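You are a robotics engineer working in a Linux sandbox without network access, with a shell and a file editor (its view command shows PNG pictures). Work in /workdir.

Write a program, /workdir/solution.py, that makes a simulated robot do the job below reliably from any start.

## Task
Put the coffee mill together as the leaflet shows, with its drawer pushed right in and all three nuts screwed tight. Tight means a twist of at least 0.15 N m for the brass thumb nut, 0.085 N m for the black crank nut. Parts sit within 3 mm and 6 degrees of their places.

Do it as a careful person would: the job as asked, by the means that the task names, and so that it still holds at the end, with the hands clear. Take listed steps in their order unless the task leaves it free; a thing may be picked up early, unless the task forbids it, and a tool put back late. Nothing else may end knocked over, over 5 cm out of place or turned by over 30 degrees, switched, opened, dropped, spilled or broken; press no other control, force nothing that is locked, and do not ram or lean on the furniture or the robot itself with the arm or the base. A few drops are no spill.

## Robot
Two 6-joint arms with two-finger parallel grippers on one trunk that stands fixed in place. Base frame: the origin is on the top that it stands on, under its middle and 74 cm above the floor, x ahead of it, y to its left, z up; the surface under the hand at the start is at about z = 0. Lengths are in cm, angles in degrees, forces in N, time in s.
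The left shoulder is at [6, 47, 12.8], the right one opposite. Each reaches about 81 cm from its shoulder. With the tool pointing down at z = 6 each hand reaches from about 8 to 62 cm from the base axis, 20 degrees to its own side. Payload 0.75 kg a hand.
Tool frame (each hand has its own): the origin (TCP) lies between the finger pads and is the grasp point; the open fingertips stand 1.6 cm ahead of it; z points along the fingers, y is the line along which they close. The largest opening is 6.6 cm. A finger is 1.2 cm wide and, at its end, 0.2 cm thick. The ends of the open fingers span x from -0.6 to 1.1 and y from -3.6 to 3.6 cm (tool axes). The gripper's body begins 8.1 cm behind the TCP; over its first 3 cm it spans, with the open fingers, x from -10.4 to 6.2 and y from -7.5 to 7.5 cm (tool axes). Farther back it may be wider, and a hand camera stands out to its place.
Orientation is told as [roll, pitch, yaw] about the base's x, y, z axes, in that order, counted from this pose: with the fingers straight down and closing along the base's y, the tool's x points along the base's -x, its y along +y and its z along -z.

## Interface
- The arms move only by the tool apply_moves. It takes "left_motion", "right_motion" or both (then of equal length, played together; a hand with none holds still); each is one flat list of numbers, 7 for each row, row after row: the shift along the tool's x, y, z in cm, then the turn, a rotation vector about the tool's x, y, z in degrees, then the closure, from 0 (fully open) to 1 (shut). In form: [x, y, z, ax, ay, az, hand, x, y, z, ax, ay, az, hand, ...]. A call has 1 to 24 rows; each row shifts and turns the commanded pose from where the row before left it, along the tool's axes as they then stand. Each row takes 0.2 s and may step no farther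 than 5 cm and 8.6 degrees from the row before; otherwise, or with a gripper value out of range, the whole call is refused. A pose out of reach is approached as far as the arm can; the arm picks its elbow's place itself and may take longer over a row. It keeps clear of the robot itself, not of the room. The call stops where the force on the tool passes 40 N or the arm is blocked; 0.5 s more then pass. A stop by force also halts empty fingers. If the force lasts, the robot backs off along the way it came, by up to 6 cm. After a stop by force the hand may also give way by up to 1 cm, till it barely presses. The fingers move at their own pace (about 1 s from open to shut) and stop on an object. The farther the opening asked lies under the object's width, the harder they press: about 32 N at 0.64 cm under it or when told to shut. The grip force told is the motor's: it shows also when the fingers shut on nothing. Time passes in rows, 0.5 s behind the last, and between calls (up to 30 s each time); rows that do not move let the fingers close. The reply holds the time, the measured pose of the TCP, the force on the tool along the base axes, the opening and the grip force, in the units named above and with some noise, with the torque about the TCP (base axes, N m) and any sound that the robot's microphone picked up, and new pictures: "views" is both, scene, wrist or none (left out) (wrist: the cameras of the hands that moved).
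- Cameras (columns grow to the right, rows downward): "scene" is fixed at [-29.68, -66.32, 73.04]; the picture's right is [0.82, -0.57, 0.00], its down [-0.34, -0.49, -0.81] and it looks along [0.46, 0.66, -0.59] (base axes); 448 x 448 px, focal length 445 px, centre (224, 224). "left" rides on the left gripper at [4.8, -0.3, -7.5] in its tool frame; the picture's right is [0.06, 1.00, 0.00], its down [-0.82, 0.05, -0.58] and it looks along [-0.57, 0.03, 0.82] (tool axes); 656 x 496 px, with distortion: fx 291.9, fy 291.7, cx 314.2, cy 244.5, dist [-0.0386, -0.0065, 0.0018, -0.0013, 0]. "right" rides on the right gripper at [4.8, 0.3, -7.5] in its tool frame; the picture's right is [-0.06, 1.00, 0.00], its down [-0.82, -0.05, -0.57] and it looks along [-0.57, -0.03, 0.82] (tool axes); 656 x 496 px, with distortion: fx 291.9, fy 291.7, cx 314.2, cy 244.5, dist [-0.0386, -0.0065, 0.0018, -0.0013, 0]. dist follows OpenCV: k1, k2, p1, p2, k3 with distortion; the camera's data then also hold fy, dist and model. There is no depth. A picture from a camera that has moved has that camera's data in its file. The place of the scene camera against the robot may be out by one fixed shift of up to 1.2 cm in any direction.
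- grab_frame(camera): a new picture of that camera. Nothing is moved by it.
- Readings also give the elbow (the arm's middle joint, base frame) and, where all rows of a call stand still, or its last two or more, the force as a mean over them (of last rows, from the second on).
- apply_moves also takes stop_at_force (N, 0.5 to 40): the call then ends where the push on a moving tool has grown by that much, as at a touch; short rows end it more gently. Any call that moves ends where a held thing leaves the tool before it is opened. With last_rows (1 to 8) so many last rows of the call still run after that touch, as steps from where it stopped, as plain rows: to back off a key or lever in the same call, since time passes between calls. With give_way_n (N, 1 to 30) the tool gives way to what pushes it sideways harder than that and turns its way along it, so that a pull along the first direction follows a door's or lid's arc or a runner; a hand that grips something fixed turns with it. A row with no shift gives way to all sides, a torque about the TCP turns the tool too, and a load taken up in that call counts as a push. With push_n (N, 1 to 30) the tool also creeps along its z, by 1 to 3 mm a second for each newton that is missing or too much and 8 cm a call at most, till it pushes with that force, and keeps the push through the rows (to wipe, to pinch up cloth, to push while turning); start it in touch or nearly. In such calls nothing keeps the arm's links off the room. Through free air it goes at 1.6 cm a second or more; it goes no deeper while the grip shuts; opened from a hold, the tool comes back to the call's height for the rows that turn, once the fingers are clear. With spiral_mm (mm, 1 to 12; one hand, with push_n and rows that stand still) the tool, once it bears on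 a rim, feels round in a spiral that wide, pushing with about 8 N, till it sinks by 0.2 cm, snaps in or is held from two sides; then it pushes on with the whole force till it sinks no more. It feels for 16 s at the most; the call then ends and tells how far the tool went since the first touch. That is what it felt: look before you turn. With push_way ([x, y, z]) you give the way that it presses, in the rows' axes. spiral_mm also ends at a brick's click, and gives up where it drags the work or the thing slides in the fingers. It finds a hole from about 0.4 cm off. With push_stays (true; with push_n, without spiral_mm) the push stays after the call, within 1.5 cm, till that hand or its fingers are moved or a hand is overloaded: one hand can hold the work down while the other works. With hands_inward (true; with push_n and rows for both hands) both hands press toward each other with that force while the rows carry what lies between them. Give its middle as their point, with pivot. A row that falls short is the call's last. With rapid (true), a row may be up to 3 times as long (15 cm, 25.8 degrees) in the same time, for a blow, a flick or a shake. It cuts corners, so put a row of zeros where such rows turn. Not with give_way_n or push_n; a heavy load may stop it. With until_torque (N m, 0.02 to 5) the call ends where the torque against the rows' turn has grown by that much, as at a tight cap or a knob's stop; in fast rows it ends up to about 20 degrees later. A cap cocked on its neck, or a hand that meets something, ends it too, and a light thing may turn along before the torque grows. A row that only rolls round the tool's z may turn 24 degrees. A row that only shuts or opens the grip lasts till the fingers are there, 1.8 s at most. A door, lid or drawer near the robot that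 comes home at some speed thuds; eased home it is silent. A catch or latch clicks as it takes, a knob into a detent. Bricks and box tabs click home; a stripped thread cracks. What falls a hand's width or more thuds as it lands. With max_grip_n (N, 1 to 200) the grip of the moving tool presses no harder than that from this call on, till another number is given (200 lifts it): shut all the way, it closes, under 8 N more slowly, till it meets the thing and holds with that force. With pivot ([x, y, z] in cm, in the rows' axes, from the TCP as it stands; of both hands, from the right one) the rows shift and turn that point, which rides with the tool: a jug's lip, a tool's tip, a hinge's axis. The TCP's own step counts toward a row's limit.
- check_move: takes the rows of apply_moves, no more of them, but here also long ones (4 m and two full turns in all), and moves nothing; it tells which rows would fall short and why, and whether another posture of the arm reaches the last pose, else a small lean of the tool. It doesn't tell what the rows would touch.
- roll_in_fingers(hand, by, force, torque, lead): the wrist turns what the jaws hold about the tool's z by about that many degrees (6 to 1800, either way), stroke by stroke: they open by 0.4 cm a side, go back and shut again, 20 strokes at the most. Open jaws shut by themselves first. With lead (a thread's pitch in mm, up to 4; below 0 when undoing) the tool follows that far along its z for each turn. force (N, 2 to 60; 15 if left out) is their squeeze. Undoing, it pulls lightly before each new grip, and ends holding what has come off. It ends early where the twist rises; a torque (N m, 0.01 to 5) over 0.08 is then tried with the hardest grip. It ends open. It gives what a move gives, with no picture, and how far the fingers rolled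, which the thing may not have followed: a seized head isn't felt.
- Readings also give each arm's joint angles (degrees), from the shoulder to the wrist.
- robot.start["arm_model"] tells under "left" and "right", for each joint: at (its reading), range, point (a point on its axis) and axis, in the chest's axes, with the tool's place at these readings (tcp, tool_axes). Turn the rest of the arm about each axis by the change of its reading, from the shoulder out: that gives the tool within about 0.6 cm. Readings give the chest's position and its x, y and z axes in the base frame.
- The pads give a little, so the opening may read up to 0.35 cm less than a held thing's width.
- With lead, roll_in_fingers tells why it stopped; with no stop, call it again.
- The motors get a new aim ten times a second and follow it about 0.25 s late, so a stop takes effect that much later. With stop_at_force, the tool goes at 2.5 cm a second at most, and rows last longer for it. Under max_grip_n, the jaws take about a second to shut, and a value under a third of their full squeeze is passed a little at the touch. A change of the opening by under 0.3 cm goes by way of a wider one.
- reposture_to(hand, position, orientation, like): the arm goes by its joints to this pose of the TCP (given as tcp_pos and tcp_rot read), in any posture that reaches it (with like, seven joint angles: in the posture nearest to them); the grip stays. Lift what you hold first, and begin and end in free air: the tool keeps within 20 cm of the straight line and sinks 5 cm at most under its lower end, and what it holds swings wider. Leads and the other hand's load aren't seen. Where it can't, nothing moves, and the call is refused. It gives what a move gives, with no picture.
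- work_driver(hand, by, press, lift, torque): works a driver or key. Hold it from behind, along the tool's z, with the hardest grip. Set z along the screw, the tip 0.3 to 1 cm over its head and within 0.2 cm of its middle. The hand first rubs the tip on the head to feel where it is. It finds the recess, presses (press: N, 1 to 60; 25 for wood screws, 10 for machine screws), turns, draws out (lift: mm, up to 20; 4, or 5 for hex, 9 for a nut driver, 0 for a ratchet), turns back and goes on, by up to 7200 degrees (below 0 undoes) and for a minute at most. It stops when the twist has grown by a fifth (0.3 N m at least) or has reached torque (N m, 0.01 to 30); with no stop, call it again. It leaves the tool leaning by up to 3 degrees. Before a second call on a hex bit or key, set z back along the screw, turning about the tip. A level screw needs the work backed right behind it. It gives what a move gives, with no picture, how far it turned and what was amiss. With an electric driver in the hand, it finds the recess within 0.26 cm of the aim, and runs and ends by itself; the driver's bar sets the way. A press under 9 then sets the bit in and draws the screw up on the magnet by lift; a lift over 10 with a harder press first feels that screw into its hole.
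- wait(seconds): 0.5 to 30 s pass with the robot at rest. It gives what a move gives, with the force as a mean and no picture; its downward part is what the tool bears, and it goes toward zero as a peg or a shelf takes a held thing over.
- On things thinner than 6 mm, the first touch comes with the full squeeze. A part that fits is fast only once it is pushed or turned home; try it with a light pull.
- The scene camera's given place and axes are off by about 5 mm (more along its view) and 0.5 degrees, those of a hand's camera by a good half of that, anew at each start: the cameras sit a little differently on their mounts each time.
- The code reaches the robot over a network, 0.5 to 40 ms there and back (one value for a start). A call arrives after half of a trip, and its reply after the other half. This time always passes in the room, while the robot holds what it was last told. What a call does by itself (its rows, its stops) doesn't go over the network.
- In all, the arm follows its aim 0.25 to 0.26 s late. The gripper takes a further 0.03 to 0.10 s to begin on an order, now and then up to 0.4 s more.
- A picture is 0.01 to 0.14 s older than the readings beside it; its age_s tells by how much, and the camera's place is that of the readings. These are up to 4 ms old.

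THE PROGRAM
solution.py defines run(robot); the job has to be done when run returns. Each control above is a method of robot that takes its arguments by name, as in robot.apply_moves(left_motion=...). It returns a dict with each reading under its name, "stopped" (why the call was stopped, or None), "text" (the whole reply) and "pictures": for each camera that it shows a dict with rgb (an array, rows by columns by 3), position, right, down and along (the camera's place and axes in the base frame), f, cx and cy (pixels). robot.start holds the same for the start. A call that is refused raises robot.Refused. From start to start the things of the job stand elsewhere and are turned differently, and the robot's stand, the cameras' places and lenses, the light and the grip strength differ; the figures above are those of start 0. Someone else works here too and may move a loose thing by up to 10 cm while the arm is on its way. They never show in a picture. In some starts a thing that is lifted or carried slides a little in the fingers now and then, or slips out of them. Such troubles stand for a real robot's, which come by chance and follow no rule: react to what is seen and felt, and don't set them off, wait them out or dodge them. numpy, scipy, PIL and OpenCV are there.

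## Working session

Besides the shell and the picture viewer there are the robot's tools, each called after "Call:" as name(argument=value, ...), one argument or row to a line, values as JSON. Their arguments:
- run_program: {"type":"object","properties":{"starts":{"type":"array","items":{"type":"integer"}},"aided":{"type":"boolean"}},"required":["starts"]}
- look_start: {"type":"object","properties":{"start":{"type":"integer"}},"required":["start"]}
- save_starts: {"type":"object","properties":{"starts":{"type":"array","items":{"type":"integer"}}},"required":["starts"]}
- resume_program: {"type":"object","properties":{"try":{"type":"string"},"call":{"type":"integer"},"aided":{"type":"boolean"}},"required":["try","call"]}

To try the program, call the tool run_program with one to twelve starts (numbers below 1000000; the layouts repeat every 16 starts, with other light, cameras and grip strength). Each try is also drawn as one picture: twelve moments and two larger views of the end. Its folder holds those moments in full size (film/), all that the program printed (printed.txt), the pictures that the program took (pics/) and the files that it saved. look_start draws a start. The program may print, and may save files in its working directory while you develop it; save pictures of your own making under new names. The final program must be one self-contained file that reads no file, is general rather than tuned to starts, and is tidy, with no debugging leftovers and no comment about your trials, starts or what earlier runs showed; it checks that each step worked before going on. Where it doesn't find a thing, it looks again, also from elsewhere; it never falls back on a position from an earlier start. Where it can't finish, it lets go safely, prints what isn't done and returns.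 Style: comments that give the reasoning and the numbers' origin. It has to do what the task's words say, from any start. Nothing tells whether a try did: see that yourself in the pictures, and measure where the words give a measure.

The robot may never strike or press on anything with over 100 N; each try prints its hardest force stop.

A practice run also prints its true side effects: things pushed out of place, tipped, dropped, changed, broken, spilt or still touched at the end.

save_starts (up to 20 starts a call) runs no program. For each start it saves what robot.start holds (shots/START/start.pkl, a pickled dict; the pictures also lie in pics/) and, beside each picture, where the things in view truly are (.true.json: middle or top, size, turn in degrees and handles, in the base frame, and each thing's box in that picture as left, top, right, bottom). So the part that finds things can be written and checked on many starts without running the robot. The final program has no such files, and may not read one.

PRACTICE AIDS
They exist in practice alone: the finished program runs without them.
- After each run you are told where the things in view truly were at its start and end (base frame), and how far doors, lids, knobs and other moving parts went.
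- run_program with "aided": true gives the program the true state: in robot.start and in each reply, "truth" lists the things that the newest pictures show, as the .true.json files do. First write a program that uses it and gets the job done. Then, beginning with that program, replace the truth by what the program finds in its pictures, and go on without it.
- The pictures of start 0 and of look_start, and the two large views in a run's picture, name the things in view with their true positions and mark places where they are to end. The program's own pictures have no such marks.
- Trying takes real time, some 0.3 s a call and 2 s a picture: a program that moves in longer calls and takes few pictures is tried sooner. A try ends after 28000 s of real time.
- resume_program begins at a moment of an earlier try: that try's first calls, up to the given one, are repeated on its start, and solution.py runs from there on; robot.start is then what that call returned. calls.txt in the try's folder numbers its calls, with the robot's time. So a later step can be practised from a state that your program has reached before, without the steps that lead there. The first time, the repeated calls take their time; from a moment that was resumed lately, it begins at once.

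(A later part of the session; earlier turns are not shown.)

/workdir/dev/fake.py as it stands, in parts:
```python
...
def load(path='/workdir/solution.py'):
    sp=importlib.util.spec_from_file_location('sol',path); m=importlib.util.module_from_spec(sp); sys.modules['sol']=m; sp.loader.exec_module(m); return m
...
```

```bash
cd /workdir; cat src/h_mill.py dev/harness.py dev/main.py dev/tr.sh dev/calls.py dev/show.py dev/lg.py
```

```text
# --------------------------------------------------------------------------------------- the assembly

class Assembly(Handling):
    """The leaflet's steps."""

    def sight(self, arm, but=()):
        """Looks at the mill.  Returns the picture and the case's pose as this arm has it here."""
        view = arm.look()
        if arm.held:
            self.check_load(arm, view)
        base = inv(view.pose) @ self.case.pose
        parts = {self.case: np.eye(4), **self.mounted}
        load = [(arm.held.shape, inv(arm.mount) @ arm.grasp)] if arm.held else []

        def outline(part):
            others = [(other.shape, base @ pose) for other, pose in parts.items() if other is not part]
            return Outline(view, part.shape, lambda x: base @ about_top(x) @ parts[part], others + load,
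                           wood_inside if part is self.case else any_step)

        large = [part for part in (self.case, self.hopper, self.cover) if part in parts and part not in but]
        fit = best_fit(lambda: [outline(part) for part in large], 0.6 * np.vstack([np.zeros(6), np.eye(6)[:2], -np.eye(6)[:2]]),
                       [0.5, 0.5, 0.15, 0.4, 0.4, 1.5], (9, 6, 4, 2, 1, 0.8), enough=0.65)
        if fit.score < 0.45:
            raise Trouble("the mill is not where it was")
        case = self.case.pose @ about_top(fit.x)
        self.case.pose = flat(*apply(case, (0, 0, TOP))[:2], yaw_of(case))
        return view, case

    def inspect(self, view, case, part, sigma, centre=0.0):
        """Fits a mounted part, which may have shifted, and turned about a height on its axis."""
        base, pivot = inv(view.pose) @ case, frame((0, 0, centre))
        others = [(CASE, base)] + [(shape, inv(view.pose) @ pose) for shape, pose in self.on_case(case, but=[part])]

        def placed(x):
            return self.mounted[part] @ pivot @ twist(x) @ inv(pivot)

        fit = Fit([Outline(view, part.shape, lambda x: base @ placed(x), others)], np.zeros(6), sigma, (5, 3, 2, 1, 0.8))
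        fit.pose = placed(fit.x)
        return fit

    def line_up(self, arm, seat, height):
        """Brings the held part down to a height over its seat (in the case's axes), by sight.

        Returns the tool's pose for that seat.
        """
        for attempt in range(4):
            goal = self.sight(arm)[1] @ seat @ inv(arm.grasp)
            off = gap(raised(goal, height + 1.2), arm.tool)
            if norm(off[:2]) > 0.3 or norm(off[3:]) > 1.5 or off[2] > 0.4:
                arm.slide(raised(goal, height + 1.2))
                if norm(off[:2]) > 0.6 or norm(off[3:]) > 3:
                    continue
            arm.glide(goal, height)
            if norm((arm.tool @ arm.grasp - goal @ arm.grasp)[:2, 3]) < 0.08 + 0.03 * attempt:
                break
        return goal

    def insert(self, arm, seat, gate, depth=0.25, keyed=False):
        """Pushes the held part to within a depth of its seat.  A close fit begins at the height `gate`."""
        tricks = [{}, {"spiral_mm": 4}, {"spiral_mm": 6}]
        if keyed:  # a hexagon meets its hole somewhere within 60 degrees
            tricks[1:1] = {"turn": 40}, {"turn": -45}, {"turn": -30}
        for _ in range(5):
            goal = self.line_up(arm, seat, gate + 0.25)
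            height = gate
            for trick in tricks:
                sinking = True
                while sinking:
                    arm.press(4, height, **trick)
                    before, height, trick = height, (arm.tool - goal)[2, 3], {}
                    if height < depth:
                        return goal
                    sinking = height < before - 0.3
            gate = min(gate, height + 0.1)
            arm.slide(raised(arm.tool, 1.4), pace=0.3)
        raise Trouble(f"the {arm.held.name} does not go in")

    def bring(self, part, seats, height, **how):
        """Takes a part and carries it to a height over the handiest of its seats.  Returns arm and seat."""
        goals = [self.case.pose @ seat for seat in seats]
        arm = self.take(part, goals, **how)
        cloud = self.cloud()
        best = self.best_goal(arm, part, inv(arm.grasp), goals, cloud)
        if not best:
            raise Trouble(f"the {part.name} lies wrong in the fingers")
        arm.travel(raised(best[1] @ inv(arm.grasp), height), cloud)
        return arm, inv(self.case.pose) @ best[1]

    def mount(self, part, seat, clear, gate, keyed=False):
        """Lowers a part onto its seat.  Above the height `clear` it touches nothing."""
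        arm, seat = self.bring(part, part.alike(seat), clear + 1.5)
        if clear > gate + 1.2:
            over = seat
            if self.spindle in self.mounted:  # first over the spindle's tip, wherever that leans
                over = frame((*(apply(self.mounted[self.spindle], (0, 0, 11.85)) - seat[:3, 3])[:2], 0)) @ seat
            if not arm.glide(self.line_up(arm, over, clear + 0.3), gate + 1.4, 1.2):
                raise Trouble(f"the {part.name} is caught above its seat")
        goal = self.insert(arm, seat, gate, keyed=keyed)
        left = (arm.tool - goal)[2, 3]
        self.mounted[part] = seat
        if keyed:  # the spindle turns along
            arm.slide(raised(goal, left), pace=0.4)
        self.let_go(arm, 3.5)
        arm.grip(OPEN)
        view, case = self.sight(arm, but=[part])
        fit = self.inspect(view, case, part, [0.05, 0.05, 0.2, 2, 2, 1])
        if part in (self.hopper, self.cover):  # later fits lean on these, so their play must be known
            self.mounted[part] = flat(*fit.pose[:2, 3], yaw_of(fit.pose), seat[2, 3])
        if part is self.spindle or self.spindle in self.mounted:
            self.mounted[self.spindle] = self.inspect(view, case, self.spindle, [0.02, 0.02, 0.03, 2, 2, 3]).pose
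        return left, fit

    def centre_on(self, arm, nut, height):
        """Puts the open hand, wound back, round a nut that stands at a height over its seat."""
        seat = self.mounted[nut]
        arm.roll(-160 - arm.joints[5])
        for _ in range(3):
            axis = self.sight(arm)[1] @ seat
            goal = axis @ nut.hold(yaw_of(inv(axis) @ arm.tool @ frame(turn=FINGERS_DOWN)))
            if (arm.tool - goal)[2, 3] < height + 0.8:
                arm.slide(raised(goal, height + 1.2))
            arm.glide(goal, height)
            if norm((arm.tool - goal)[:2, 3]) < 0.1:
                break
        return goal

    def screw_on(self, nut, seat, gate, start, torque):
        """Sets a nut on its thread, which takes it at the height `start`, and turns it till it is tight."""
        arm, seat = self.bring(nut, nut.alike(seat), gate + 1.5, leans=(0,))
        self.insert(arm, seat, gate, start + 0.2)
        self.mounted[nut] = seat
        self.let_go(arm, 1.2, 0.9)
        goal = self.centre_on(arm, nut, start)
        for stroke in range(14):
            arm.grip(0)
            arm.slide(raised(arm.tool, -0.1))
            stopped = arm.roll(160 - arm.joints[5], until_torque=0.1)
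            say("STROKE", (arm.tool - goal)[:3, 3], arm.width, arm.joints[5], arm.torque, arm.force.round(), _txt(arm.reply), *_true(nut.name), *_true("spindle"), *_true("case"))
            if stopped:
                for _ in range(12):
                    arm.roll(2.5)
                    say("  TWIST", arm.joints[5], arm.torque[2], *_true(nut.name), *_true("spindle"), *_true("case"), _txt(arm.reply))
                    if abs(arm.torque[2]) > torque:
                        break
                break
            arm.grip(nut.grip.width + 0.9)
            arm.roll(-160 - arm.joints[5])
        self.let_go(arm, 3.5)
        arm.grip(OPEN)
        view, case = self.sight(arm)
        return self.inspect(view, case, nut, [0.04, 0.04, 0.4, 1, 1, 2])

    def steps(self):
        def seat(z, yaw=-90):
            return flat(0, 0, yaw, z)

        return [("survey", self.survey),
                ("spindle", lambda: self.mount(self.spindle, seat(6.4), 3.6, 1.1)),
                ("ring burr", lambda: self.mount(self.burr, seat(8.6), 9.7, 1.4)),
                ("hopper", lambda: self.mount(self.hopper, seat(TOP, -45), 8.3, 1.7)),
                ("first thumb nut", lambda: self.screw_on(self.thumb_nuts[0], flat(*STUDS[0], 0, 10.42), 1.3, 0.7, 0.25)),
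                ("second thumb nut", lambda: self.screw_on(self.thumb_nuts[1], flat(*STUDS[1], 0, 10.42), 1.3, 0.7, 0.25)),
                ("bush", lambda: self.mount(self.bush, seat(13.2), 5.1, 4.1)),
                ("cover", lambda: self.mount(self.cover, seat(14), 4.3, 1.2)),
                ("collar", lambda: self.mount(self.collar, seat(15.25), 3, 2, True)),
                ("crank", lambda: self.mount(self.crank, seat(16.15), 2.1, 1.1, True)),
                ("crank nut", lambda: self.screw_on(self.crank_nut, seat(17.08), 1.2, 0.7, 0.14))]




# ---- development harness (never part of the final program)
import pickle as _pk, json as _js, os as _os, time as _tm, builtins as _bi, traceback as _tb
np.set_printoptions(precision=2,suppress=True,linewidth=220)
class Tap:
    def __init__(s,robot,start,n=0):
        s.robot,s.start,s.n,s.Refused=robot,start,n,robot.Refused; s.calls=[]; s.views=[]; s.tag=''; s.truth={}; s.t=0; s.note(robot.start)
    def note(s,o):
        s.last=o; s.t=o.get('t',s.t)
        for t in o.get('truth') or []: s.truth[t['name']]=t
    def __getattr__(s,name):
        f=getattr(s.robot,name)
        def call(**k):
            o=f(**k); s.n+=1; s.note(o); s.calls.append((s.n,name,s.tag,k,{a:b for a,b in o.items() if a not in('pictures',)}))
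            if o.get('stopped'): say('STOP',o['stopped'][:150])
            return o
        return call
TAP=None
def say(*a):
    with open('trace.txt','a') as f: _bi.print('[%d %.0f]'%(TAP.n,TAP.t),*[('%.3f'%x if isinstance(x,float) else x) for x in a],file=f)
_look=Arm.look
def _rec(a):
    v=_look(a); p=dict(TAP.last['pictures'][a.name]); p['rgb']=cv2.imencode('.png',p['rgb'])[1]; v.n=TAP.n
    TAP.views.append(dict(n=TAP.n,name=a.name,pic=p,tag=TAP.tag,joints=v.joints,width=a.width,truth=TAP.last.get('truth'),errors=a.errors,mount=a.mount,pose=v.pose,held=a.held and a.held.name,grasp=a.grasp)); return v
Arm.look=_rec
def _plain(v,things):
    if isinstance(v,Thing): return ('@thing',things.index(v))
    if isinstance(v,dict): return ('@dict',[(_plain(k,things),_plain(x,things)) for k,x in v.items()])
    if isinstance(v,list): return ('@list',[_plain(x,things) for x in v])
    if v is None or isinstance(v,(int,float,str,np.ndarray,np.generic,tuple)): return v
    raise TypeError
def _unplain(v,things):
    if isinstance(v,tuple) and v and isinstance(v[0],str):
        if v[0]=='@thing': return things[v[1]]
        if v[0]=='@dict': return {_unplain(k,things):_unplain(x,things) for k,x in v[1]}
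        if v[0]=='@list': return [_unplain(x,things) for x in v[1]]
    return v
def _objects(c): things=[c.case,c.leaflet,*c.loose]; return things,[c,*c.arms,*things]
def checkpoint(c,label):
    things,objs=_objects(c); state=[]
    for o in objs:
        d={}
        for k,v in vars(o).items():
            if k in('reply','level','period','colour','robot','arms') or (o in things and k not in('pose','home')): continue
            try: d[k]=_plain(v,things)
            except (TypeError,ValueError): pass
        state.append(d)
    _pk.dump(dict(start=TAP.start,state=state,n=TAP.n,label=label),open('ck_%d.pkl'%TAP.n,'wb')); say('CHECKPOINT',label)
def begin(robot,Class):
    """returns the cell, and the checkpoint's label if this is a resumed try"""
    global TAP
    ck=None
    if robot.start.get('t',0)>0 or 'arm_model' not in robot.start: ck=_pk.load(open(open('/workdir/tmp/resume.txt').read().strip(),'rb'))
    TAP=Tap(robot,ck['start'] if ck else robot.start,ck['n'] if ck else 0); c=Class(TAP)
    if ck:
        things,objs=_objects(c)
        for o,d in zip(objs,ck['state']): vars(o).update({k:_unplain(v,things) for k,v in d.items()})
        if 'left_tcp_pos' in robot.start:
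            for a in c.arms: a.read(robot.start)
    return c,ck and ck['label']
def finish(): _pk.dump(dict(log=TAP.views,calls=TAP.calls,start=TAP.start,fits=getattr(TAP,'fits',[])),open('log.pkl','wb'))
_fit=Fit.__init__
def _fit2(s,outlines,x,sigma,blurs):
    _fit(s,outlines,x,sigma,blurs)
    if TAP and getattr(outlines[0].view,'n',0) and TAP.tag!='survey':
        TAP.fits.append([(o.view.n,NAMES.get(id(o.shape),'?'),s.score,(o.at+o.across*o.shift(s.x)[:,None]).astype(np.float16),o.hits(s.x),s.x) for o in outlines])
Fit.__init__=_fit2
NAMES={id(v):k for k,v in list(globals().items()) if isinstance(v,Shape)}
def _show(r):
    if isinstance(r,Fit): return 'fit %.2f/%d%s %s'%(r.score,r.count,' w%.2f'%r.worth if hasattr(r,'worth') else '',r.x[:6])
    if isinstance(r,np.ndarray) and r.shape==(4,4): return '(%.2f %.2f %.2f y%.1f t%.1f)'%(*r[:3,3],yaw_of(r if r[2,2]>0 else r@frame(turn=FINGERS_DOWN)),min(tilt_of(r),180-tilt_of(r)))
    if isinstance(r,(Arm,Thing)): return r.name
    if isinstance(r,(tuple,list)): return ' '.join(_show(x) for x in r[:6])
    if isinstance(r,float): return '%.2f'%r
    return '' if isinstance(r,(View,cKDTree)) else str(r)[:60]
def watch(C,name,extra=None,args=True):
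    if not hasattr(C,name): return
    f=getattr(C,name)
    def g(s,*a,**k):
        r=f(s,*a,**k); say(name,_show(a) if args else '','->',_show(r),*(extra(s,r,*a,**k) if extra else ())); return r
    setattr(C,name,g)
def _true(name):
    t=[t for t in TAP.last.get('truth') or TAP.truth.values() if name.split()[-1] in t['name'] and name.split()[0] in t['name'] and (name!='hopper' or 'iron' in t['name']) and (name!='crank' or 'steel' in t['name']) and (name!='spindle' or 'steel' in t['name'])]
    if name=='thumb nut': t=sorted(t,key=lambda x:min(norm(np.array(x['centre'])-a.tool[:3,3]) for a in TAP.cell.arms))[:1]
    return ['TRUE %s y%d t%d z%s'%(x['centre'][:2],x['yaw'],x['tilt'],x['foot_top_z'][0]) for x in t]
watch(Search,'judge',lambda s,r,t,g:() if TAP.tag=='survey' else ()) if 0 else None
watch(Handling,'spot',lambda s,r,a,t:(_show(t.pose),'%.2f'%TAP.fits[-1][0][2] if TAP.fits else '',*_true(t.name)))
watch(Handling,'reach_for',args=False)
watch(Handling,'seek',lambda s,r,t:(_show(t.pose),*_true(t.name)))
watch(Handling,'check_load',lambda s,r,a,v:('w%.2f'%a.width,'grasp',a.grasp[:3,3],*_true(a.held.name)),args=False)
def _txt(r): return [l.replace('the commanded pose is now the measured one','') for l in r['text'].splitlines() if not l.startswith(('left','right','chest','t:'))]
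watch(Arm,'glide',lambda a,r,g,*x:(x,gap(a.tool,g),'F',a.force.round(),*(_true(a.held.name) if a.held else ())),args=False)
watch(Arm,'press',lambda a,r,*x,**k:(k,_show(a.tool),'F',a.force.round(),*(_true(a.held.name) if a.held else ()),_txt(a.reply)),args=False)
watch(Assembly,'sight',lambda s,r,a,**k:('%.2f'%TAP.fits[-1][0][2],*_true('case')),args=False)
watch(Assembly,'line_up',args=False)
watch(Assembly,'inspect',lambda s,r,v,c,p,*x:(p.name,_show(r.pose),*_true(p.name)),args=False)
def run(robot):
    cfg=_js.load(open('/workdir/tmp/dev.json')); c,label=begin(robot,Assembly); TAP.fits=[]; TAP.cell=c; t0=_tm.process_time()
    steps=c.steps(); names=[n for n,_ in steps]
    try:
        for name,f in steps[names.index(label)+1 if label else 0:]:
            if name in cfg.get('skip',()): continue
            TAP.tag=name; r=f(); say('DONE',name,_show(r),'cpu %.0f'%(_tm.process_time()-t0)); print(name,'%.0f'%TAP.t,end='; '); checkpoint(c,name)
            if name==cfg.get('until'): break
    except Exception as e:
        say(_tb.format_exc()); print('FAILED',TAP.tag,repr(e)[:150])
    finally: finish()
#!/bin/sh
# tr.sh run from to [pattern]
r=$(echo $1 | sed 's/s/_start/'); awk -v a=$2 -v b=$3 '/^\[[0-9]+ /{n=substr($1,2)+0} n>=a&&n<=b' /workdir/runs/$r/trace.txt | grep -v '^  \|Traceback\|CHECKP' | grep -E "${4:-.}" | sed 's/  */ /g; s/\[ /[/g; s/the left tool went since the first touch/went/; s/the right tool went since the first touch/went/; s/stopped in row [0-9]* (.* hand): //; s/it sank and bears again, or is held from two sides/SANK/' | cut -c1-${W:-190}
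"""calls.py run a b [name]"""
import sys,pickle,numpy as np
np.set_printoptions(precision=2,suppress=True,linewidth=200)
run=sys.argv[1]; run=run if '_' in run else run.replace('s','_start')
D=pickle.load(open(f'/workdir/runs/{run}/log.pkl','rb'))
for n,name,tag,k,o in D['calls']:
    if int(sys.argv[2])<=n<=int(sys.argv[3]):
        h='left' if 'left_motion' in k or k.get('hand')=='left' or k.get('camera')=='left' else 'right'
        T=[(t['centre'],t['tilt'],t['foot_top_z'][0]) for t in o.get('truth') or [] if len(sys.argv)>4 and sys.argv[4] in t['name']]
        print(n,name[:5],len(k.get(h+'_motion',()))//7,np.array(o.get(h+'_tcp_pos',[])),np.array(o.get(h+'_wrist_force',[])).round(),np.array(o.get(h+'_ft_torque',[])),o.get(h+'_width'),*T,o.get('stopped') or '')
"""show.py run n [n...] [-z] [-a]: logged views with the last fit of each shape"""
import sys; sys.path.insert(0,'/workdir/dev')
from dbg import *
def show(run,ns,zoom=False,sc=1,dot=True,D=None):
    D=D or pickle.load(open(f'/workdir/runs/{run}/log.pkl','rb')); out=[]
    for n in ns:
        d=D['log'][n] if n<0 else [e for e in D['log'] if e['n']==n][0]; n=d['n']; rgb=cv2.imdecode(d['pic']['rgb'],1)
        best={}
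        for f in D['fits']:
            for o in f:
                if o[0]==n and (o[1] not in best or o[2]>=best[o[1]][2]-.02): best[o[1]]=o
        lo,hi=np.array([0,0]),np.array([656,330]); s=sc
        if zoom:
            pts=np.concatenate([o[3].astype(float) for k,o in best.items() if zoom is True or k in zoom] or [np.array([[200,100],[450,300.]])])
            lo,hi=np.maximum(pts.min(0)-25,0),np.minimum(pts.max(0)+25,[656,496]); s=min(5,600*sc/(hi-lo).max())
        im=pic(rgb,s,.7)
        if dot:
          for o in best.values():
            dots(im,o[3][o[4]].astype(float),(0,255,255),s); dots(im,o[3][~o[4]].astype(float),(255,0,255),s)
        im=im[int(lo[1]*s):int(hi[1]*s),int(lo[0]*s):int(hi[0]*s)].copy()
        cv2.putText(im,'%s %d '%(run[-7:],n)+' '.join('%s %.2f'%(k[:5],o[2]) for k,o in best.items()),(3,14),0,.45,(255,255,255),1); out.append(im)
    return out
if __name__=='__main__':
    ims=[]; zoom=False; sc=1; dot=True; cols=2
    for a in sys.argv[1:]:
        if a=='-z': zoom=True
        elif a.startswith('-z'): zoom=a[2:].split(',')
        elif a.startswith('-s'): sc=float(a[2:])
        elif a.startswith('-c'): cols=int(a[2:])
        elif a=='-n': dot=False
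        else:
            run,ns=a.split(':'); run=run if '_' in run else run.replace('s','_start'); ims+=show(run,[int(x) for x in ns.split(',')],zoom,sc,dot)
    montage(ims,min(cols,len(ims)))
import sys,os; sys.path.insert(0,'/workdir/dev')
from dbg import *
import fake
os.system('cd /workdir; cat src/[a-z]_*.py > tmp/sol_%d.py'%os.getpid()); S=fake.load('/workdir/tmp/sol_%d.py'%os.getpid()); os.remove('/workdir/tmp/sol_%d.py'%os.getpid())
globals().update({k:v for k,v in vars(S).items() if k[0]!='_'})
class R: pass
class Log:
    def __init__(s,run):
        D=s.D=pickle.load(open(f'/workdir/runs/{run}/log.pkl','rb')); r=R(); r.start=D['start']; s.arms={n:Arm(r,n) for n in('left','right')}; s.calls=D.get('calls'); s.log=D['log']
    def view(s,d):
        if isinstance(d,int): d=[e for e in s.log if e['n']==d][0]
        p=dict(d['pic']); a=s.arms[d['name']]
        if p['rgb'].ndim<3: p['rgb']=cv2.imdecode(p['rgb'],1)
        a.joints,a.width,a.errors=d['joints'],d['width'],d['errors']; a.mount=d.get('mount',a.mount); a.robot=R(); a.robot.grab_frame=lambda camera:{'pictures':{camera:p}}
        v=a.look(); v.tag,v.n,v.truth,v.d=d['tag'],d.get('n'),d['truth'],d; return v
    def views(s,tag=None): return [s.view(d) for d in s.log if tag is None or d['tag']==tag]
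SH={'spindle block':BLOCK,'spindle':SPINDLE,'drawer':DRAWER,'ring burr':BURR,'iron hopper':HOPPER,'bush':BUSH,'cover':COVER,'collar':COLLAR,'steel crank':CRANK,'thumb nut':THUMB_NUT,'crank nut':CRANK_NUT,'leaflet':LEAFLET,'case':CASE}
def true_pose(t):
    k=[k for k in SH if k in t['name']][0]; x,y,z=t['centre']; yaw=t['yaw']
    if k=='drawer': return k,flat(x,y,yaw+90)@flat(-4,0)
    if k=='steel crank': return k,flat(x,y,yaw)@flat(-1.1,0)
    if k=='leaflet': return k,flat(x,y,yaw+90)@flat(-9.65,0)
    return k,flat(x,y,yaw+90*(k=='case'),.7*(k=='spindle'))
def crop(v,shape,pose,size=400,pad=16,gamma=.65,tag=None):
    u=v.pixels(apply(inv(v.pose)@pose,shape.corners)); lo,hi=np.clip(u.min(0)-pad,0,[655,495]).astype(int),np.clip(u.max(0)+pad,0,[656,496]).astype(int)
    if (hi-lo).min()<5: return np.zeros((9,9,3),np.uint8)
    return pic(v.rgb[lo[1]:hi[1],lo[0]:hi[0]],size/(hi-lo).max(),gamma,tag)
def target(v):
    key={'hopper':'iron hopper','crank':'steel crank'}.get(v.tag,v.tag)
    P=[p for p in map(true_pose,v.truth) if p[0]==key]
    return min(P,key=lambda p:norm((p[1]-v.pose)[:3,3])) if P else (None,None)

import glob
def layout(n):
    T={}
    for f in glob.glob(f'/workdir/shots/{n}/**/*.true.json',recursive=True):
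        d=json.load(open(f)); d=d if isinstance(d,list) else next(v for v in d.values() if isinstance(v,list))
        for t in d: T[t['name']+(str(t['centre']) if 'thumb' in t['name'] else '')]=t
    return [true_pose(t) for t in T.values()]
```

```bash
cd /workdir; W=260 dev/tr.sh 018s0 270 385 'STROKE|TWIST|DONE|inspect'; echo; W=260 dev/tr.sh 018s6 200 420 'STROKE|TWIST|DONE|inspect'
```

```text
[272 351] STROKE [-1.59 0.56 1.14] 0.000 144.135 [-0.16 0. 0.01] [0. 20. 6.] ['the torque grew by the amount asked; '] TRUE [11.7, 6.9] y83 t0 z10.5 TRUE [17.6, 1.6] y31 t0 z6.3 TRUE [17.6, 1.6] y-87 t0 z0.0
[273 352] TWIST 145.944 0.030 TRUE [11.7, 6.9] y83 t0 z10.5 TRUE [17.6, 1.6] y31 t0 z6.3 TRUE [17.6, 1.6] y-87 t0 z0.0 []
[274 352] TWIST 148.423 0.040 TRUE [11.7, 6.9] y83 t0 z10.5 TRUE [17.6, 1.6] y31 t0 z6.3 TRUE [17.6, 1.6] y-87 t0 z0.0 []
[275 353] TWIST 151.119 0.000 TRUE [11.7, 6.9] y83 t0 z10.5 TRUE [17.6, 1.6] y31 t0 z6.3 TRUE [17.6, 1.6] y-87 t0 z0.0 []
[276 354] TWIST 153.499 0.050 TRUE [11.7, 6.9] y83 t0 z10.5 TRUE [17.6, 1.6] y31 t0 z6.3 TRUE [17.6, 1.6] y-87 t0 z0.0 []
[277 355] TWIST 155.879 0.010 TRUE [11.7, 6.9] y83 t0 z10.5 TRUE [17.6, 1.6] y31 t0 z6.3 TRUE [17.6, 1.6] y-87 t0 z0.0 []
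[278 356] TWIST 158.268 0.000 TRUE [11.7, 6.9] y83 t0 z10.5 TRUE [17.6, 1.6] y31 t0 z6.3 TRUE [17.6, 1.6] y-87 t0 z0.0 []
[279 357] TWIST 160.852 0.040 TRUE [11.7, 6.9] y83 t0 z10.5 TRUE [17.6, 1.6] y31 t0 z6.3 TRUE [17.6, 1.6] y-87 t0 z0.0 []
[280 358] TWIST 163.443 0.060 TRUE [11.7, 6.9] y83 t0 z10.5 TRUE [17.6, 1.6] y31 t0 z6.3 TRUE [17.6, 1.6] y-87 t0 z0.0 []
[281 359] TWIST 165.959 0.020 TRUE [11.7, 6.9] y83 t0 z10.5 TRUE [17.6, 1.6] y31 t0 z6.3 TRUE [17.6, 1.6] y-87 t0 z0.0 []
[282 360] TWIST 168.348 0.020 TRUE [11.7, 6.9] y83 t0 z10.5 TRUE [17.6, 1.6] y31 t0 z6.3 TRUE [17.6, 1.6] y-87 t0 z0.0 []
[283 361] TWIST 171.036 0.010 TRUE [11.7, 6.9] y83 t0 z10.5 TRUE [17.6, 1.6] y31 t0 z6.3 TRUE [17.6, 1.6] y-87 t0 z0.0 []
[284 362] TWIST 173.618 0.000 TRUE [11.7, 6.9] y83 t0 z10.5 TRUE [17.6, 1.6] y31 t0 z6.3 TRUE [17.6, 1.6] y-87 t0 z0.0 []
[288 367] inspect -> fit 0.70/126 [-0. -0.01 0.09 0.03 -0.32 0.08] thumb nut (-5.59 5.61 10.51 y150.1 t0.3) TRUE [11.7, 6.9] y83 t0 z10.5
[288 367] DONE first thumb nut fit 0.70/126 [-0. -0.01 0.09 0.03 -0.32 0.08] cpu 37
[335 422] STROKE [0. -0.17 0.48] 1.930 159.778 [0.04 -0.13 0.02] [-1. -2. 4.] [] TRUE [23.5, -3.7] y22 t0 z11.0 TRUE [17.6, 1.6] y31 t0 z6.3 TRUE [17.6, 1.6] y-87 t0 z0.0
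[340 434] STROKE [0.02 -0.03 0.31] 1.940 159.520 [-0.3 0.06 0.07] [2. 3. 4.] [] TRUE [23.5, -3.7] y63 t0 z10.9 TRUE [17.6, 1.6] y31 t0 z6.3 TRUE [17.6, 1.6] y-87 t0 z0.0
[345 447] STROKE [0.02 -0.05 0.24] 1.920 159.691 [-0.04 -0.07 -0.01] [1. 0. 0.] [] TRUE [23.5, -3.7] y103 t0 z10.8 TRUE [17.6, 1.6] y31 t0 z6.3 TRUE [17.6, 1.6] y-87 t0 z0.0
[350 458] STROKE [0.01 -0.04 0.12] 1.940 159.571 [0.15 -0.17 0.1 ] [-2. -6. 0.] [] TRUE [23.5, -3.7] y144 t0 z10.8 TRUE [17.6, 1.6] y31 t0 z6.3 TRUE [17.6, 1.6] y-87 t0 z0.0
[355 468] STROKE [0.02 -0.03 0. ] 1.940 159.519 [0.06 -0.23 0.03] [1. -0. -0.] [] TRUE [23.5, -3.7] y-173 t0 z10.7 TRUE [17.6, 1.6] y31 t0 z6.3 TRUE [17.6, 1.6] y-87 t0 z0.0
[360 481] STROKE [0.02 0.01 -0.08] 1.930 159.419 [0.17 -0.16 0.04] [-1. -5. 1.] [] TRUE [23.5, -3.7] y-131 t0 z10.6 TRUE [17.6, 1.6] y31 t0 z6.3 TRUE [17.6, 1.6] y-87 t0 z0.0
[365 494] STROKE [0.03 -0.02 -0.16] 1.940 116.550 [0.32 -0.07 -0.15] [-2. -4. 0.] ['the torque grew by the amount asked; '] TRUE [23.4, -3.7] y-42 t0 z10.5 TRUE [17.6, 1.6] y31 t0 z6.3 TRUE [17.6, 1.6] y-87 t0 z0.0
[366 494] TWIST 116.906 0.120 TRUE [23.4, -3.7] y-42 t0 z10.5 TRUE [17.6, 1.6] y31 t0 z6.3 TRUE [17.6, 1.6] y-87 t0 z0.0 []
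[367 495] TWIST 119.309 0.200 TRUE [23.4, -3.7] y-44 t0 z10.5 TRUE [17.6, 1.6] y31 t0 z6.3 TRUE [17.6, 1.6] y-87 t0 z0.0 []
[368 496] TWIST 121.431 0.250 TRUE [23.4, -3.7] y-47 t0 z10.5 TRUE [17.6, 1.6] y31 t0 z6.3 TRUE [17.6, 1.6] y-87 t0 z0.0 []
[369 497] TWIST 123.806 0.280 TRUE [23.4, -3.7] y-49 t0 z10.5 TRUE [17.6, 1.6] y31 t0 z6.3 TRUE [17.6, 1.6] y-87 t0 z0.0 []
[373 501] inspect -> fit 0.76/141 [0.01 -0.01 0.14 -0.01 0.1 0.2 ] thumb nut (5.62 -5.60 10.56 y45.2 t0.1) TRUE [23.4, -3.7] y-49 t0 z10.5
[373 501] DONE second thumb nut fit 0.76/141 [0.01 -0.01 0.14 -0.01 0.1 0.2 ] cpu 44

[206 234] inspect -> fit 0.82/843 [-0.04 -0.04 0.08 -0.17 -0.5 0.25] hopper (-0.05 0.00 10.08 y-44.8 t0.5) TRUE [18.4, 2.0] y135 t0 z10.0
[206 234] inspect -> fit 0.69/178 [0. 0. -0.01 0.03 0.12 -1.24] spindle (-0.02 -0.02 6.39 y-150.9 t0.2) TRUE [18.5, 2.0] y31 t0 z6.3
[206 234] DONE hopper 0.12 fit 0.82/843 [-0.04 -0.04 0.08 -0.17 -0.5 0.25] cpu 35
[248 285] STROKE [-0.14 -0.09 0.71] 1.930 159.633 [-0.44 0.1 0. ] [2. 21. 5.] [] TRUE [12.7, 7.4] y25 t0 z11.0 TRUE [18.4, 1.9] y31 t0 z6.3 TRUE [18.4, 1.9] y-89 t0 z0.0
[253 296] STROKE [-0.35 0.06 1.11] 1.920 159.178 [-0.36 -0.08 0.03] [0. 16. 5.] [] TRUE [12.6, 7.4] y67 t0 z10.9 TRUE [18.3, 1.9] y32 t0 z6.3 TRUE [18.3, 1.9] y-89 t0 z0.0
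[258 308] STROKE [-0.33 0.15 1.01] 1.930 159.651 [-0.29 -0.15 0.05] [1. 17. 4.] [] TRUE [12.6, 7.5] y110 t0 z10.8 TRUE [18.2, 1.9] y31 t0 z6.3 TRUE [18.2, 1.9] y-89 t0 z0.0
[263 319] STROKE [-0.36 0.24 1.1 ] 1.910 159.747 [-0.11 -0.08 0.03] [0. 6. 1.] [] TRUE [12.6, 7.5] y154 t0 z10.7 TRUE [18.2, 2.0] y31 t0 z6.3 TRUE [18.2, 2.0] y-90 t0 z0.0
[268 331] STROKE [-0.34 0.1 0.99] 1.930 159.562 [0.43 -0.24 0.04] [-3. -17. -3.] [] TRUE [12.6, 7.5] y-164 t0 z10.7 TRUE [18.2, 1.9] y31 t0 z6.3 TRUE [18.2, 2.0] y-90 t0 z0.0
[273 344] STROKE [-0.35 0.12 0.83] 1.950 159.585 [0.16 -0.02 0.03] [-2. -4. 1.] [] TRUE [12.6, 7.5] y-122 t0 z10.6 TRUE [18.2, 1.9] y31 t0 z6.3 TRUE [18.2, 2.0] y-90 t0 z0.0
[278 355] STROKE [-0.34 0.04 0.92] 1.950 109.414 [0.13 0.19 -0.1 ] [0. -0. 0.] ['the torque grew by the amount asked; '] TRUE [12.6, 7.5] y-17 t0 z10.5 TRUE [18.2, 1.9] y31 t0 z6.3 TRUE [18.2, 2.0] y-90 t0 z0.0
[279 356] TWIST 110.418 0.070 TRUE [12.6, 7.5] y-18 t0 z10.5 TRUE [18.2, 1.9] y31 t0 z6.3 TRUE [18.2, 2.0] y-90 t0 z0.0 []
[280 357] TWIST 112.813 0.130 TRUE [12.6, 7.5] y-21 t0 z10.5 TRUE [18.2, 1.9] y31 t0 z6.3 TRUE [18.2, 2.0] y-90 t0 z0.0 []
[281 358] TWIST 115.218 0.110 TRUE [12.6, 7.5] y-23 t0 z10.5 TRUE [18.2, 1.9] y31 t0 z6.3 TRUE [18.2, 2.0] y-90 t0 z0.0 []
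[282 359] TWIST 117.511 0.150 TRUE [12.6, 7.5] y-25 t0 z10.5 TRUE [18.2, 1.9] y31 t0 z6.3 TRUE [18.2, 2.0] y-90 t0 z0.0 []
[283 360] TWIST 120.029 0.180 TRUE [12.6, 7.5] y-28 t0 z10.5 TRUE [18.2, 1.9] y31 t0 z6.3 TRUE [18.2, 2.0] y-90 t0 z0.0 []
[284 361] TWIST 122.118 0.220 TRUE [12.6, 7.5] y-30 t0 z10.5 TRUE [18.2, 1.9] y31 t0 z6.3 TRUE [18.2, 2.0] y-90 t0 z0.0 []
[285 362] TWIST 124.410 0.270 TRUE [12.6, 7.5] y-32 t0 z10.5 TRUE [18.2, 2.0] y31 t0 z6.3 TRUE [18.2, 2.0] y-90 t0 z0.0 []
[289 365] inspect -> fit 0.70/137 [-0.01 0.02 0.16 0.2 0.14 -0.02] thumb nut (-5.62 5.60 10.58 y60.0 t0.2) TRUE [12.6, 7.5] y-32 t0 z10.5
[289 365] DONE first thumb nut fit 0.70/137 [-0.01 0.02 0.16 0.2 0.14 -0.02] cpu 40
[332 412] STROKE [0. 0.05 0.65] 1.940 159.785 [-0.12 0.01 0.01] [1. 2. 3.] [] TRUE [23.8, -3.6] y-27 t0 z11.0 TRUE [18.2, 2.0] y31 t0 z6.3 TRUE [18.2, 2.0] y-90 t0 z0.0
[337 422] STROKE [-0.01 -0.16 0.36] 1.940 159.397 [0.1 -0.14 0.05] [-1. -4. 1.] [] TRUE [23.8, -3.6] y14 t0 z10.9 TRUE [18.2, 1.9] y31 t0 z6.3 TRUE [18.2, 2.0] y-90 t0 z0.0
[342 433] STROKE [0. -0.05 0.26] 1.900 159.632 [-0.25 0. 0.05] [1. 2. 0.] [] TRUE [23.8, -3.6] y54 t0 z10.8 TRUE [18.2, 1.9] y31 t0 z6.3 TRUE [18.2, 1.9] y-90 t0 z0.0
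[347 444] STROKE [-0.03 -0.16 0.16] 1.970 159.642 [-0.13 0.24 0.01] [2. 1. 2.] [] TRUE [23.8, -3.7] y95 t0 z10.7 TRUE [18.2, 1.9] y31 t0 z6.3 TRUE [18.2, 1.9] y-90 t0 z0.0
[352 454] STROKE [-0.01 -0.09 0.05] 1.900 159.274 [-0.33 0.1 0.04] [3. 7. 2.] [] TRUE [23.8, -3.7] y136 t0 z10.7 TRUE [18.2, 1.9] y31 t0 z6.3 TRUE [18.2, 1.9] y-90 t0 z0.0
[357 464] STROKE [-0.01 -0.14 -0.02] 1.930 159.723 [-0.14 0.27 0.02] [2. 3. 0.] [] TRUE [23.8, -3.7] y176 t0 z10.6 TRUE [18.2, 1.9] y31 t0 z6.3 TRUE [18.2, 1.9] y-90 t0 z0.0
[362 475] STROKE [0.02 -0.15 -0.07] 1.930 106.219 [0.06 -0.14 -0.27] [-3. -6. 0.] ['the torque grew by the amount asked; '] TRUE [23.8, -3.7] y-91 t0 z10.5 TRUE [18.2, 1.9] y31 t0 z6.3 TRUE [18.2, 1.9] y-90 t0 z0.0
[363 476] TWIST 106.105 0.140 TRUE [23.8, -3.7] y-91 t0 z10.5 TRUE [18.2, 1.9] y31 t0 z6.3 TRUE [18.2, 1.9] y-90 t0 z0.0 []
[364 477] TWIST 107.122 0.390 TRUE [23.8, -3.7] y-92 t0 z10.5 TRUE [18.2, 1.9] y31 t0 z6.3 TRUE [18.2, 1.9] y-90 t0 z0.0 []
[368 480] inspect -> fit 0.77/141 [-0.01 0.01 0.24 -0.22 0.03 0.03] thumb nut (5.58 -5.60 10.66 y45.0 t0.2) TRUE [23.8, -3.7] y-92 t0 z10.5
[368 480] DONE second thumb nut fit 0.77/141 [-0.01 0.01 0.24 -0.22 0.03 0.03] cpu 44
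[403 522] inspect -> fit 0.65/126 [-0.03 -0. -0.01 0.75 -0.83 -0.01] bush (-0.02 -0.02 13.19 y45.0 t1.1) TRUE [18.2, 1.9] y-60 t0 z13.2
[403 522] inspect -> fit 0.71/148 [0. -0. -0.01 -0.5 0.25 -0.33] spindle (-0.03 -0.02 6.38 y-151.2 t0.3) TRUE [18.2, 1.9] y31 t0 z6.3
[403 522] DONE bush 0.23 fit 0.65/126 [-0.03 -0. -0.01 0.75 -0.83 -0.01] cpu 49
```

View /workdir/start0/pics/000_scene.png

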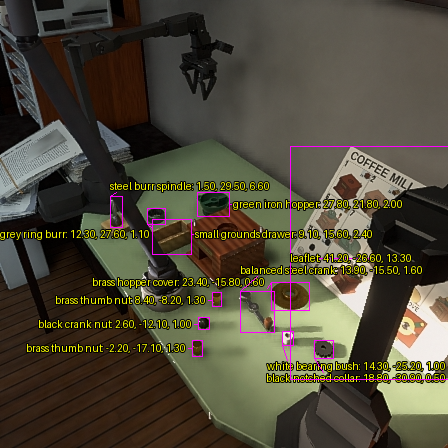

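```bash
cd /workdir; ls runs/018_start0 | head -20; cat dev/fake.py; python - <<'E'
import pickle
D=pickle.load(open('runs/018_start1/log.pkl','rb'))
for n,name,tag,k,o in D['calls'][-3:]:
    print(n,name,{a:b for a,b in k.items() if 'motion' not in a}); print(o['text']); print(o.keys())
print(D['start']['arm_model']['right'])
D=pickle.load(open('runs/018_start0/log.pkl','rb'))
for n,name,tag,k,o in D['calls'][364:368]:
    print(n,name,{a:b for a,b in k.items() if 'motion' not in a}); print(o['text'])
E
```

```text
calls.txt
ck_111.pkl
ck_154.pkl
ck_198.pkl
ck_288.pkl
ck_373.pkl
ck_408.pkl
ck_468.pkl
ck_501.pkl
ck_539.pkl
ck_65.pkl
ck_657.pkl
film
film.png
log.pkl
pics
printed.txt
solution.py
trace.txt
from scipy.spatial.transform import Rotation
import pickle,numpy as np,importlib.util,sys,time
def load(path='/workdir/solution.py'):
    sp=importlib.util.spec_from_file_location('sol',path); m=importlib.util.module_from_spec(sp); sys.modules['sol']=m; sp.loader.exec_module(m); return m
class Fake:
    """kinematic stand-in, to catch plain errors before a real try"""
    class Refused(Exception): pass
    def __init__(s,S,n):
        s.S=S; s.start=pickle.load(open(f'/workdir/shots/{n}/start.pkl','rb')); s.o=dict(s.start); s.arms={h:S.Arm(s,h) for h in('left','right')}; s.n=0; s.t=0
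    def apply_moves(s,**k):
        S=s.S; s.n+=1
        for h,a in s.arms.items():
            if h+'_motion' not in k: continue
            R=np.reshape(k[h+'_motion'],(-1,7)); T=a.reading; q=a.joints; s.t+=.5+.2*len(R)
            for r in R:
                assert 0<=r[6]<=1 and np.linalg.norm(r[:3])<=5 and np.linalg.norm(r[3:6])<=8.6,r
                T=T@S.twist(r); q=a.unchain(T,q)
            s.o.update({h+'_tcp_pos':T[:3,3],h+'_tcp_rot':Rotation.from_matrix(T[:3,:3]@S.FINGERS_DOWN).as_euler('xyz',degrees=True),h+'_joint angles':np.insert(q,2,0),h+'_width':6.6*(1-r[6])}); a.read(s.o)
        return dict(s.o)
    def check_move(s,**k): return {'text':'every row is in reach'}
    def grab_frame(s,camera):
        a=s.arms[camera]; C=a.reading@a.told_mount
        if getattr(s,'pics',None):
            p=min((d['pic'] for d in s.pics if d['name']==camera),key=lambda p:np.linalg.norm(p['position']-C[:3,3])+20*np.linalg.norm(p['right']-C[:3,0])); return {'pictures':{camera:p}}
        return {'pictures':{camera:dict(s.start['pictures'][camera],position=C[:3,3],right=C[:3,0],down=C[:3,1],along=C[:3,2])}}
if __name__=='__main__':
    import os; os.chdir('/workdir/tmp'); S=load(); r=Fake(S,int(sys.argv[1])); r.pics=len(sys.argv)>2 and pickle.load(open(f'/workdir/runs/{sys.argv[2]}/log.pkl','rb'))['log']; t=time.time(); S.run(r); print('calls',r.n,'sim',r.t,'cpu',time.time()-t)
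126 apply_moves {}
t: 160.5
left_tcp_pos: [9.74, 34.42, 3.23]
left_tcp_rot: [5.0, -23.2, 89.8]
left_wrist_force: [-0.1, 0.1, 5.9]
left_mean force: [-0.18, -0.46, 5.17]
left_ft_torque: [-0.02, -0.1, -0.05]
left_width: 4.74
left_finger_force: 26.9
left_joint angles: [75.1, -10.1, 0.0, 146.9, -1.2, 66.9, 166.5]
left_elbow: [6.1, 46.53, 43.45]
right_tcp_pos: [29.68, -41.01, 20.6]
right_tcp_rot: [-0.9, -1.4, 12.1]
right_wrist_force: [0.8, 0.5, -0.9]
right_mean force: [0.64, 0.49, 0.06]
right_ft_torque: [0.01, -0.01, -0.02]
right_width: 6.6
right_finger_force: 0.1
right_joint angles: [15.0, -22.4, 0.0, 116.7, -0.9, 84.4, 2.9]
right_elbow: [0.06, -48.31, 42.76]
left joints allow a turn about the tool's z of: [20.0, 0.0]
chest position: [-0.0, -0.02, 12.82]
chest axes: [[1.0, 0.0, 0.0], [0.0, 1.0, 0.0001], [0.0, -0.0001, 1.0]]
dict_keys(['stopped', 'text', 't', 'left_tcp_pos', 'left_tcp_rot', 'left_wrist_force', 'left_mean force', 'left_ft_torque', 'left_width', 'left_finger_force', 'left_joint angles', 'left_elbow', 'right_tcp_pos', 'right_tcp_rot', 'right_wrist_force', 'right_mean force', 'right_ft_torque', 'right_width', 'right_finger_force', 'right_joint angles', 'right_elbow', "left joints allow a turn about the tool's z of", 'chest position', 'chest axes', 'truth'])
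127 apply_moves {}
t: 162.6
left_tcp_pos: [9.56, 34.31, 5.85]
left_tcp_rot: [5.6, -23.0, 89.4]
left_wrist_force: [0.1, 2.5, 1.1]
left_ft_torque: [0.05, 0.08, 0.04]
left_width: 0.0
left_finger_force: 21.2
left_joint angles: [75.1, -14.8, 0.0, 144.5, -0.5, 73.9, 165.9]
left_elbow: [5.38, 48.83, 43.32]
right_tcp_pos: [29.68, -41.01, 20.6]
right_tcp_rot: [-0.9, -1.4, 12.1]
right_wrist_force: [0.4, -0.7, 0.3]
right_ft_torque: [-0.03, -0.01, -0.01]
right_width: 6.6
right_finger_force: 0.1
right_joint angles: [15.0, -22.4, 0.0, 116.7, -0.9, 84.4, 2.9]
right_elbow: [0.06, -48.31, 42.76]
left joints allow a turn about the tool's z of: [340.0, -10.0]
chest position: [-0.0, -0.02, 12.82]
chest axes: [[1.0, 0.0, 0.0], [0.0, 1.0, 0.0], [0.0, 0.0, 1.0]]
stopped in row 4 (left hand): the held thing left the tool; the commanded pose is now the measured one
dict_keys(['stopped', 'text', 't', 'left_tcp_pos', 'left_tcp_rot', 'left_wrist_force', 'left_ft_torque', 'left_width', 'left_finger_force', 'left_joint angles', 'left_elbow', 'right_tcp_pos', 'right_tcp_rot', 'right_wrist_force', 'right_ft_torque', 'right_width', 'right_finger_force', 'right_joint angles', 'right_elbow', "left joints allow a turn about the tool's z of", 'chest position', 'chest axes', 'stopped in row 4 (left hand)', 'truth'])
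128 grab_frame {'camera': 'left'}
taken
dict_keys(['stopped', 'text', 'taken', 'truth'])
{'at': [26.76, -6.69, 0.0, 83.04, -0.05, 104.42, 26.65], 'range': [[-175.0, 175.0], [-104.0, 70.0], [0.0, 0.0], [2.0, 178.0], [-175.0, 175.0], [-105.0, 126.0], [-175.0, 175.0]], 'point': [[6.0, -47.0, -4.8], [6.0, -47.0, 0.0], [6.0, -47.0, 0.0], [8.16, -45.91, 30.49], [25.51, -37.16, 35.22], [34.19, -32.79, 37.58], [34.07, -32.86, 27.1]], 'axis': [[0.0, 0.0, 1.0], [-0.4502, 0.8929, 0.0], [0.0, 0.0, 0.0], [-0.4502, 0.8929, 0.0], [0.8677, 0.4375, 0.2361], [-0.45, 0.893, -0.0009], [-0.0115, -0.0067, -0.9999]], 'slides': [False, False, False, False, False, False, False], 'tcp': [33.97, -32.92, 17.6], 'tool_axes': [[-0.9999, -0.0007, 0.0107], [-0.0008, 1.0, -0.0067], [-0.0107, -0.0067, -0.9999]]}
365 apply_moves {'until_torque': 0.1}
t: 493.5
left_tcp_pos: [29.33, 41.58, 20.55]
left_tcp_rot: [0.7, 1.9, -10.8]
left_wrist_force: [0.1, 0.8, -1.0]
left_ft_torque: [0.03, 0.0, 0.01]
left_width: 6.57
left_finger_force: 0.1
left_joint angles: [13.6, -21.2, 0.0, 115.8, -0.6, 87.3, 2.8]
left_elbow: [0.73, 48.13, 42.84]
right_tcp_pos: [23.4, -3.49, 13.01]
right_tcp_rot: [1.4, -0.6, -47.7]
right_wrist_force: [-1.8, -3.8, 0.2]
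right_ft_torque: [0.32, -0.07, -0.15]
right_width: 1.94
right_finger_force: 32.1
right_joint angles: [68.7, 22.4, 0.0, 77.7, -1.1, 78.8, 116.5]
right_elbow: [12.32, -31.11, 38.49]
right joints allow a turn about the tool's z of: [60.0, -290.0]
chest position: [-0.0, -0.01, 12.81]
chest axes: [[1.0, 0.0, 0.0], [0.0, 1.0, 0.0], [0.0, 0.0, 1.0]]
stopped in row 14 (right hand): the torque grew by the amount asked; the commanded pose is now the measured one
366 apply_moves {}
t: 494.5
left_tcp_pos: [29.33, 41.58, 20.55]
left_tcp_rot: [0.7, 1.9, -10.8]
left_wrist_force: [0.7, -0.6, -0.3]
left_ft_torque: [-0.01, -0.04, -0.03]
left_width: 6.57
left_finger_force: 0.1
left_joint angles: [13.6, -21.2, 0.0, 115.8, -0.6, 87.3, 2.8]
left_elbow: [0.73, 48.13, 42.84]
right_tcp_pos: [23.4, -3.49, 13.01]
right_tcp_rot: [1.4, -0.7, -48.0]
right_wrist_force: [-2.2, -6.0, 0.0]
right_ft_torque: [0.3, 0.06, 0.12]
right_width: 1.94
right_finger_force: 32.4
right_joint angles: [68.8, 22.5, 0.0, 77.7, -1.2, 78.9, 117.0]
right_elbow: [12.16, -31.18, 38.37]
right joints allow a turn about the tool's z of: [50.0, -290.0]
chest position: [-0.0, -0.01, 12.81]
chest axes: [[1.0, 0.0, 0.0], [0.0, 1.0, 0.0], [0.0, 0.0, 1.0]]
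367 apply_moves {}
t: 495.4
left_tcp_pos: [29.33, 41.58, 20.55]
left_tcp_rot: [0.7, 1.9, -10.8]
left_wrist_force: [-0.5, 0.4, 0.9]
left_ft_torque: [0.0, 0.02, -0.01]
left_width: 6.57
left_finger_force: 0.0
left_joint angles: [13.6, -21.2, 0.0, 115.8, -0.6, 87.3, 2.8]
left_elbow: [0.73, 48.13, 42.84]
right_tcp_pos: [23.4, -3.49, 13.01]
right_tcp_rot: [1.5, -0.6, -50.4]
right_wrist_force: [-1.3, -5.6, 0.0]
right_ft_torque: [0.14, -0.15, 0.2]
right_width: 1.94
right_finger_force: 32.1
right_joint angles: [68.8, 22.5, 0.0, 77.7, -1.3, 78.9, 119.3]
right_elbow: [12.16, -31.18, 38.37]
right joints allow a turn about the tool's z of: [50.0, -290.0]
chest position: [-0.0, -0.01, 12.81]
chest axes: [[1.0, 0.0, 0.0], [0.0, 1.0, 0.0], [0.0, 0.0, 1.0]]
368 apply_moves {}
t: 496.3
left_tcp_pos: [29.33, 41.58, 20.55]
left_tcp_rot: [0.7, 1.9, -10.8]
left_wrist_force: [0.0, -0.6, -0.1]
left_ft_torque: [0.02, -0.01, -0.02]
left_width: 6.57
left_finger_force: 0.1
left_joint angles: [13.6, -21.2, 0.0, 115.8, -0.6, 87.3, 2.8]
left_elbow: [0.73, 48.13, 42.84]
right_tcp_pos: [23.4, -3.49, 13.01]
right_tcp_rot: [1.5, -0.6, -52.5]
right_wrist_force: [-2.1, -4.2, -0.7]
right_ft_torque: [0.09, -0.06, 0.25]
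right_width: 1.94
right_finger_force: 31.9
right_joint angles: [68.8, 22.5, 0.0, 77.6, -1.3, 78.9, 121.5]
right_elbow: [12.18, -31.14, 38.05]
right joints allow a turn about the tool's z of: [50.0, -290.0]
chest position: [-0.0, -0.01, 12.81]
chest axes: [[1.0, 0.0, 0.0], [0.0, 1.0, 0.0], [0.0, 0.0, 1.0]]
```

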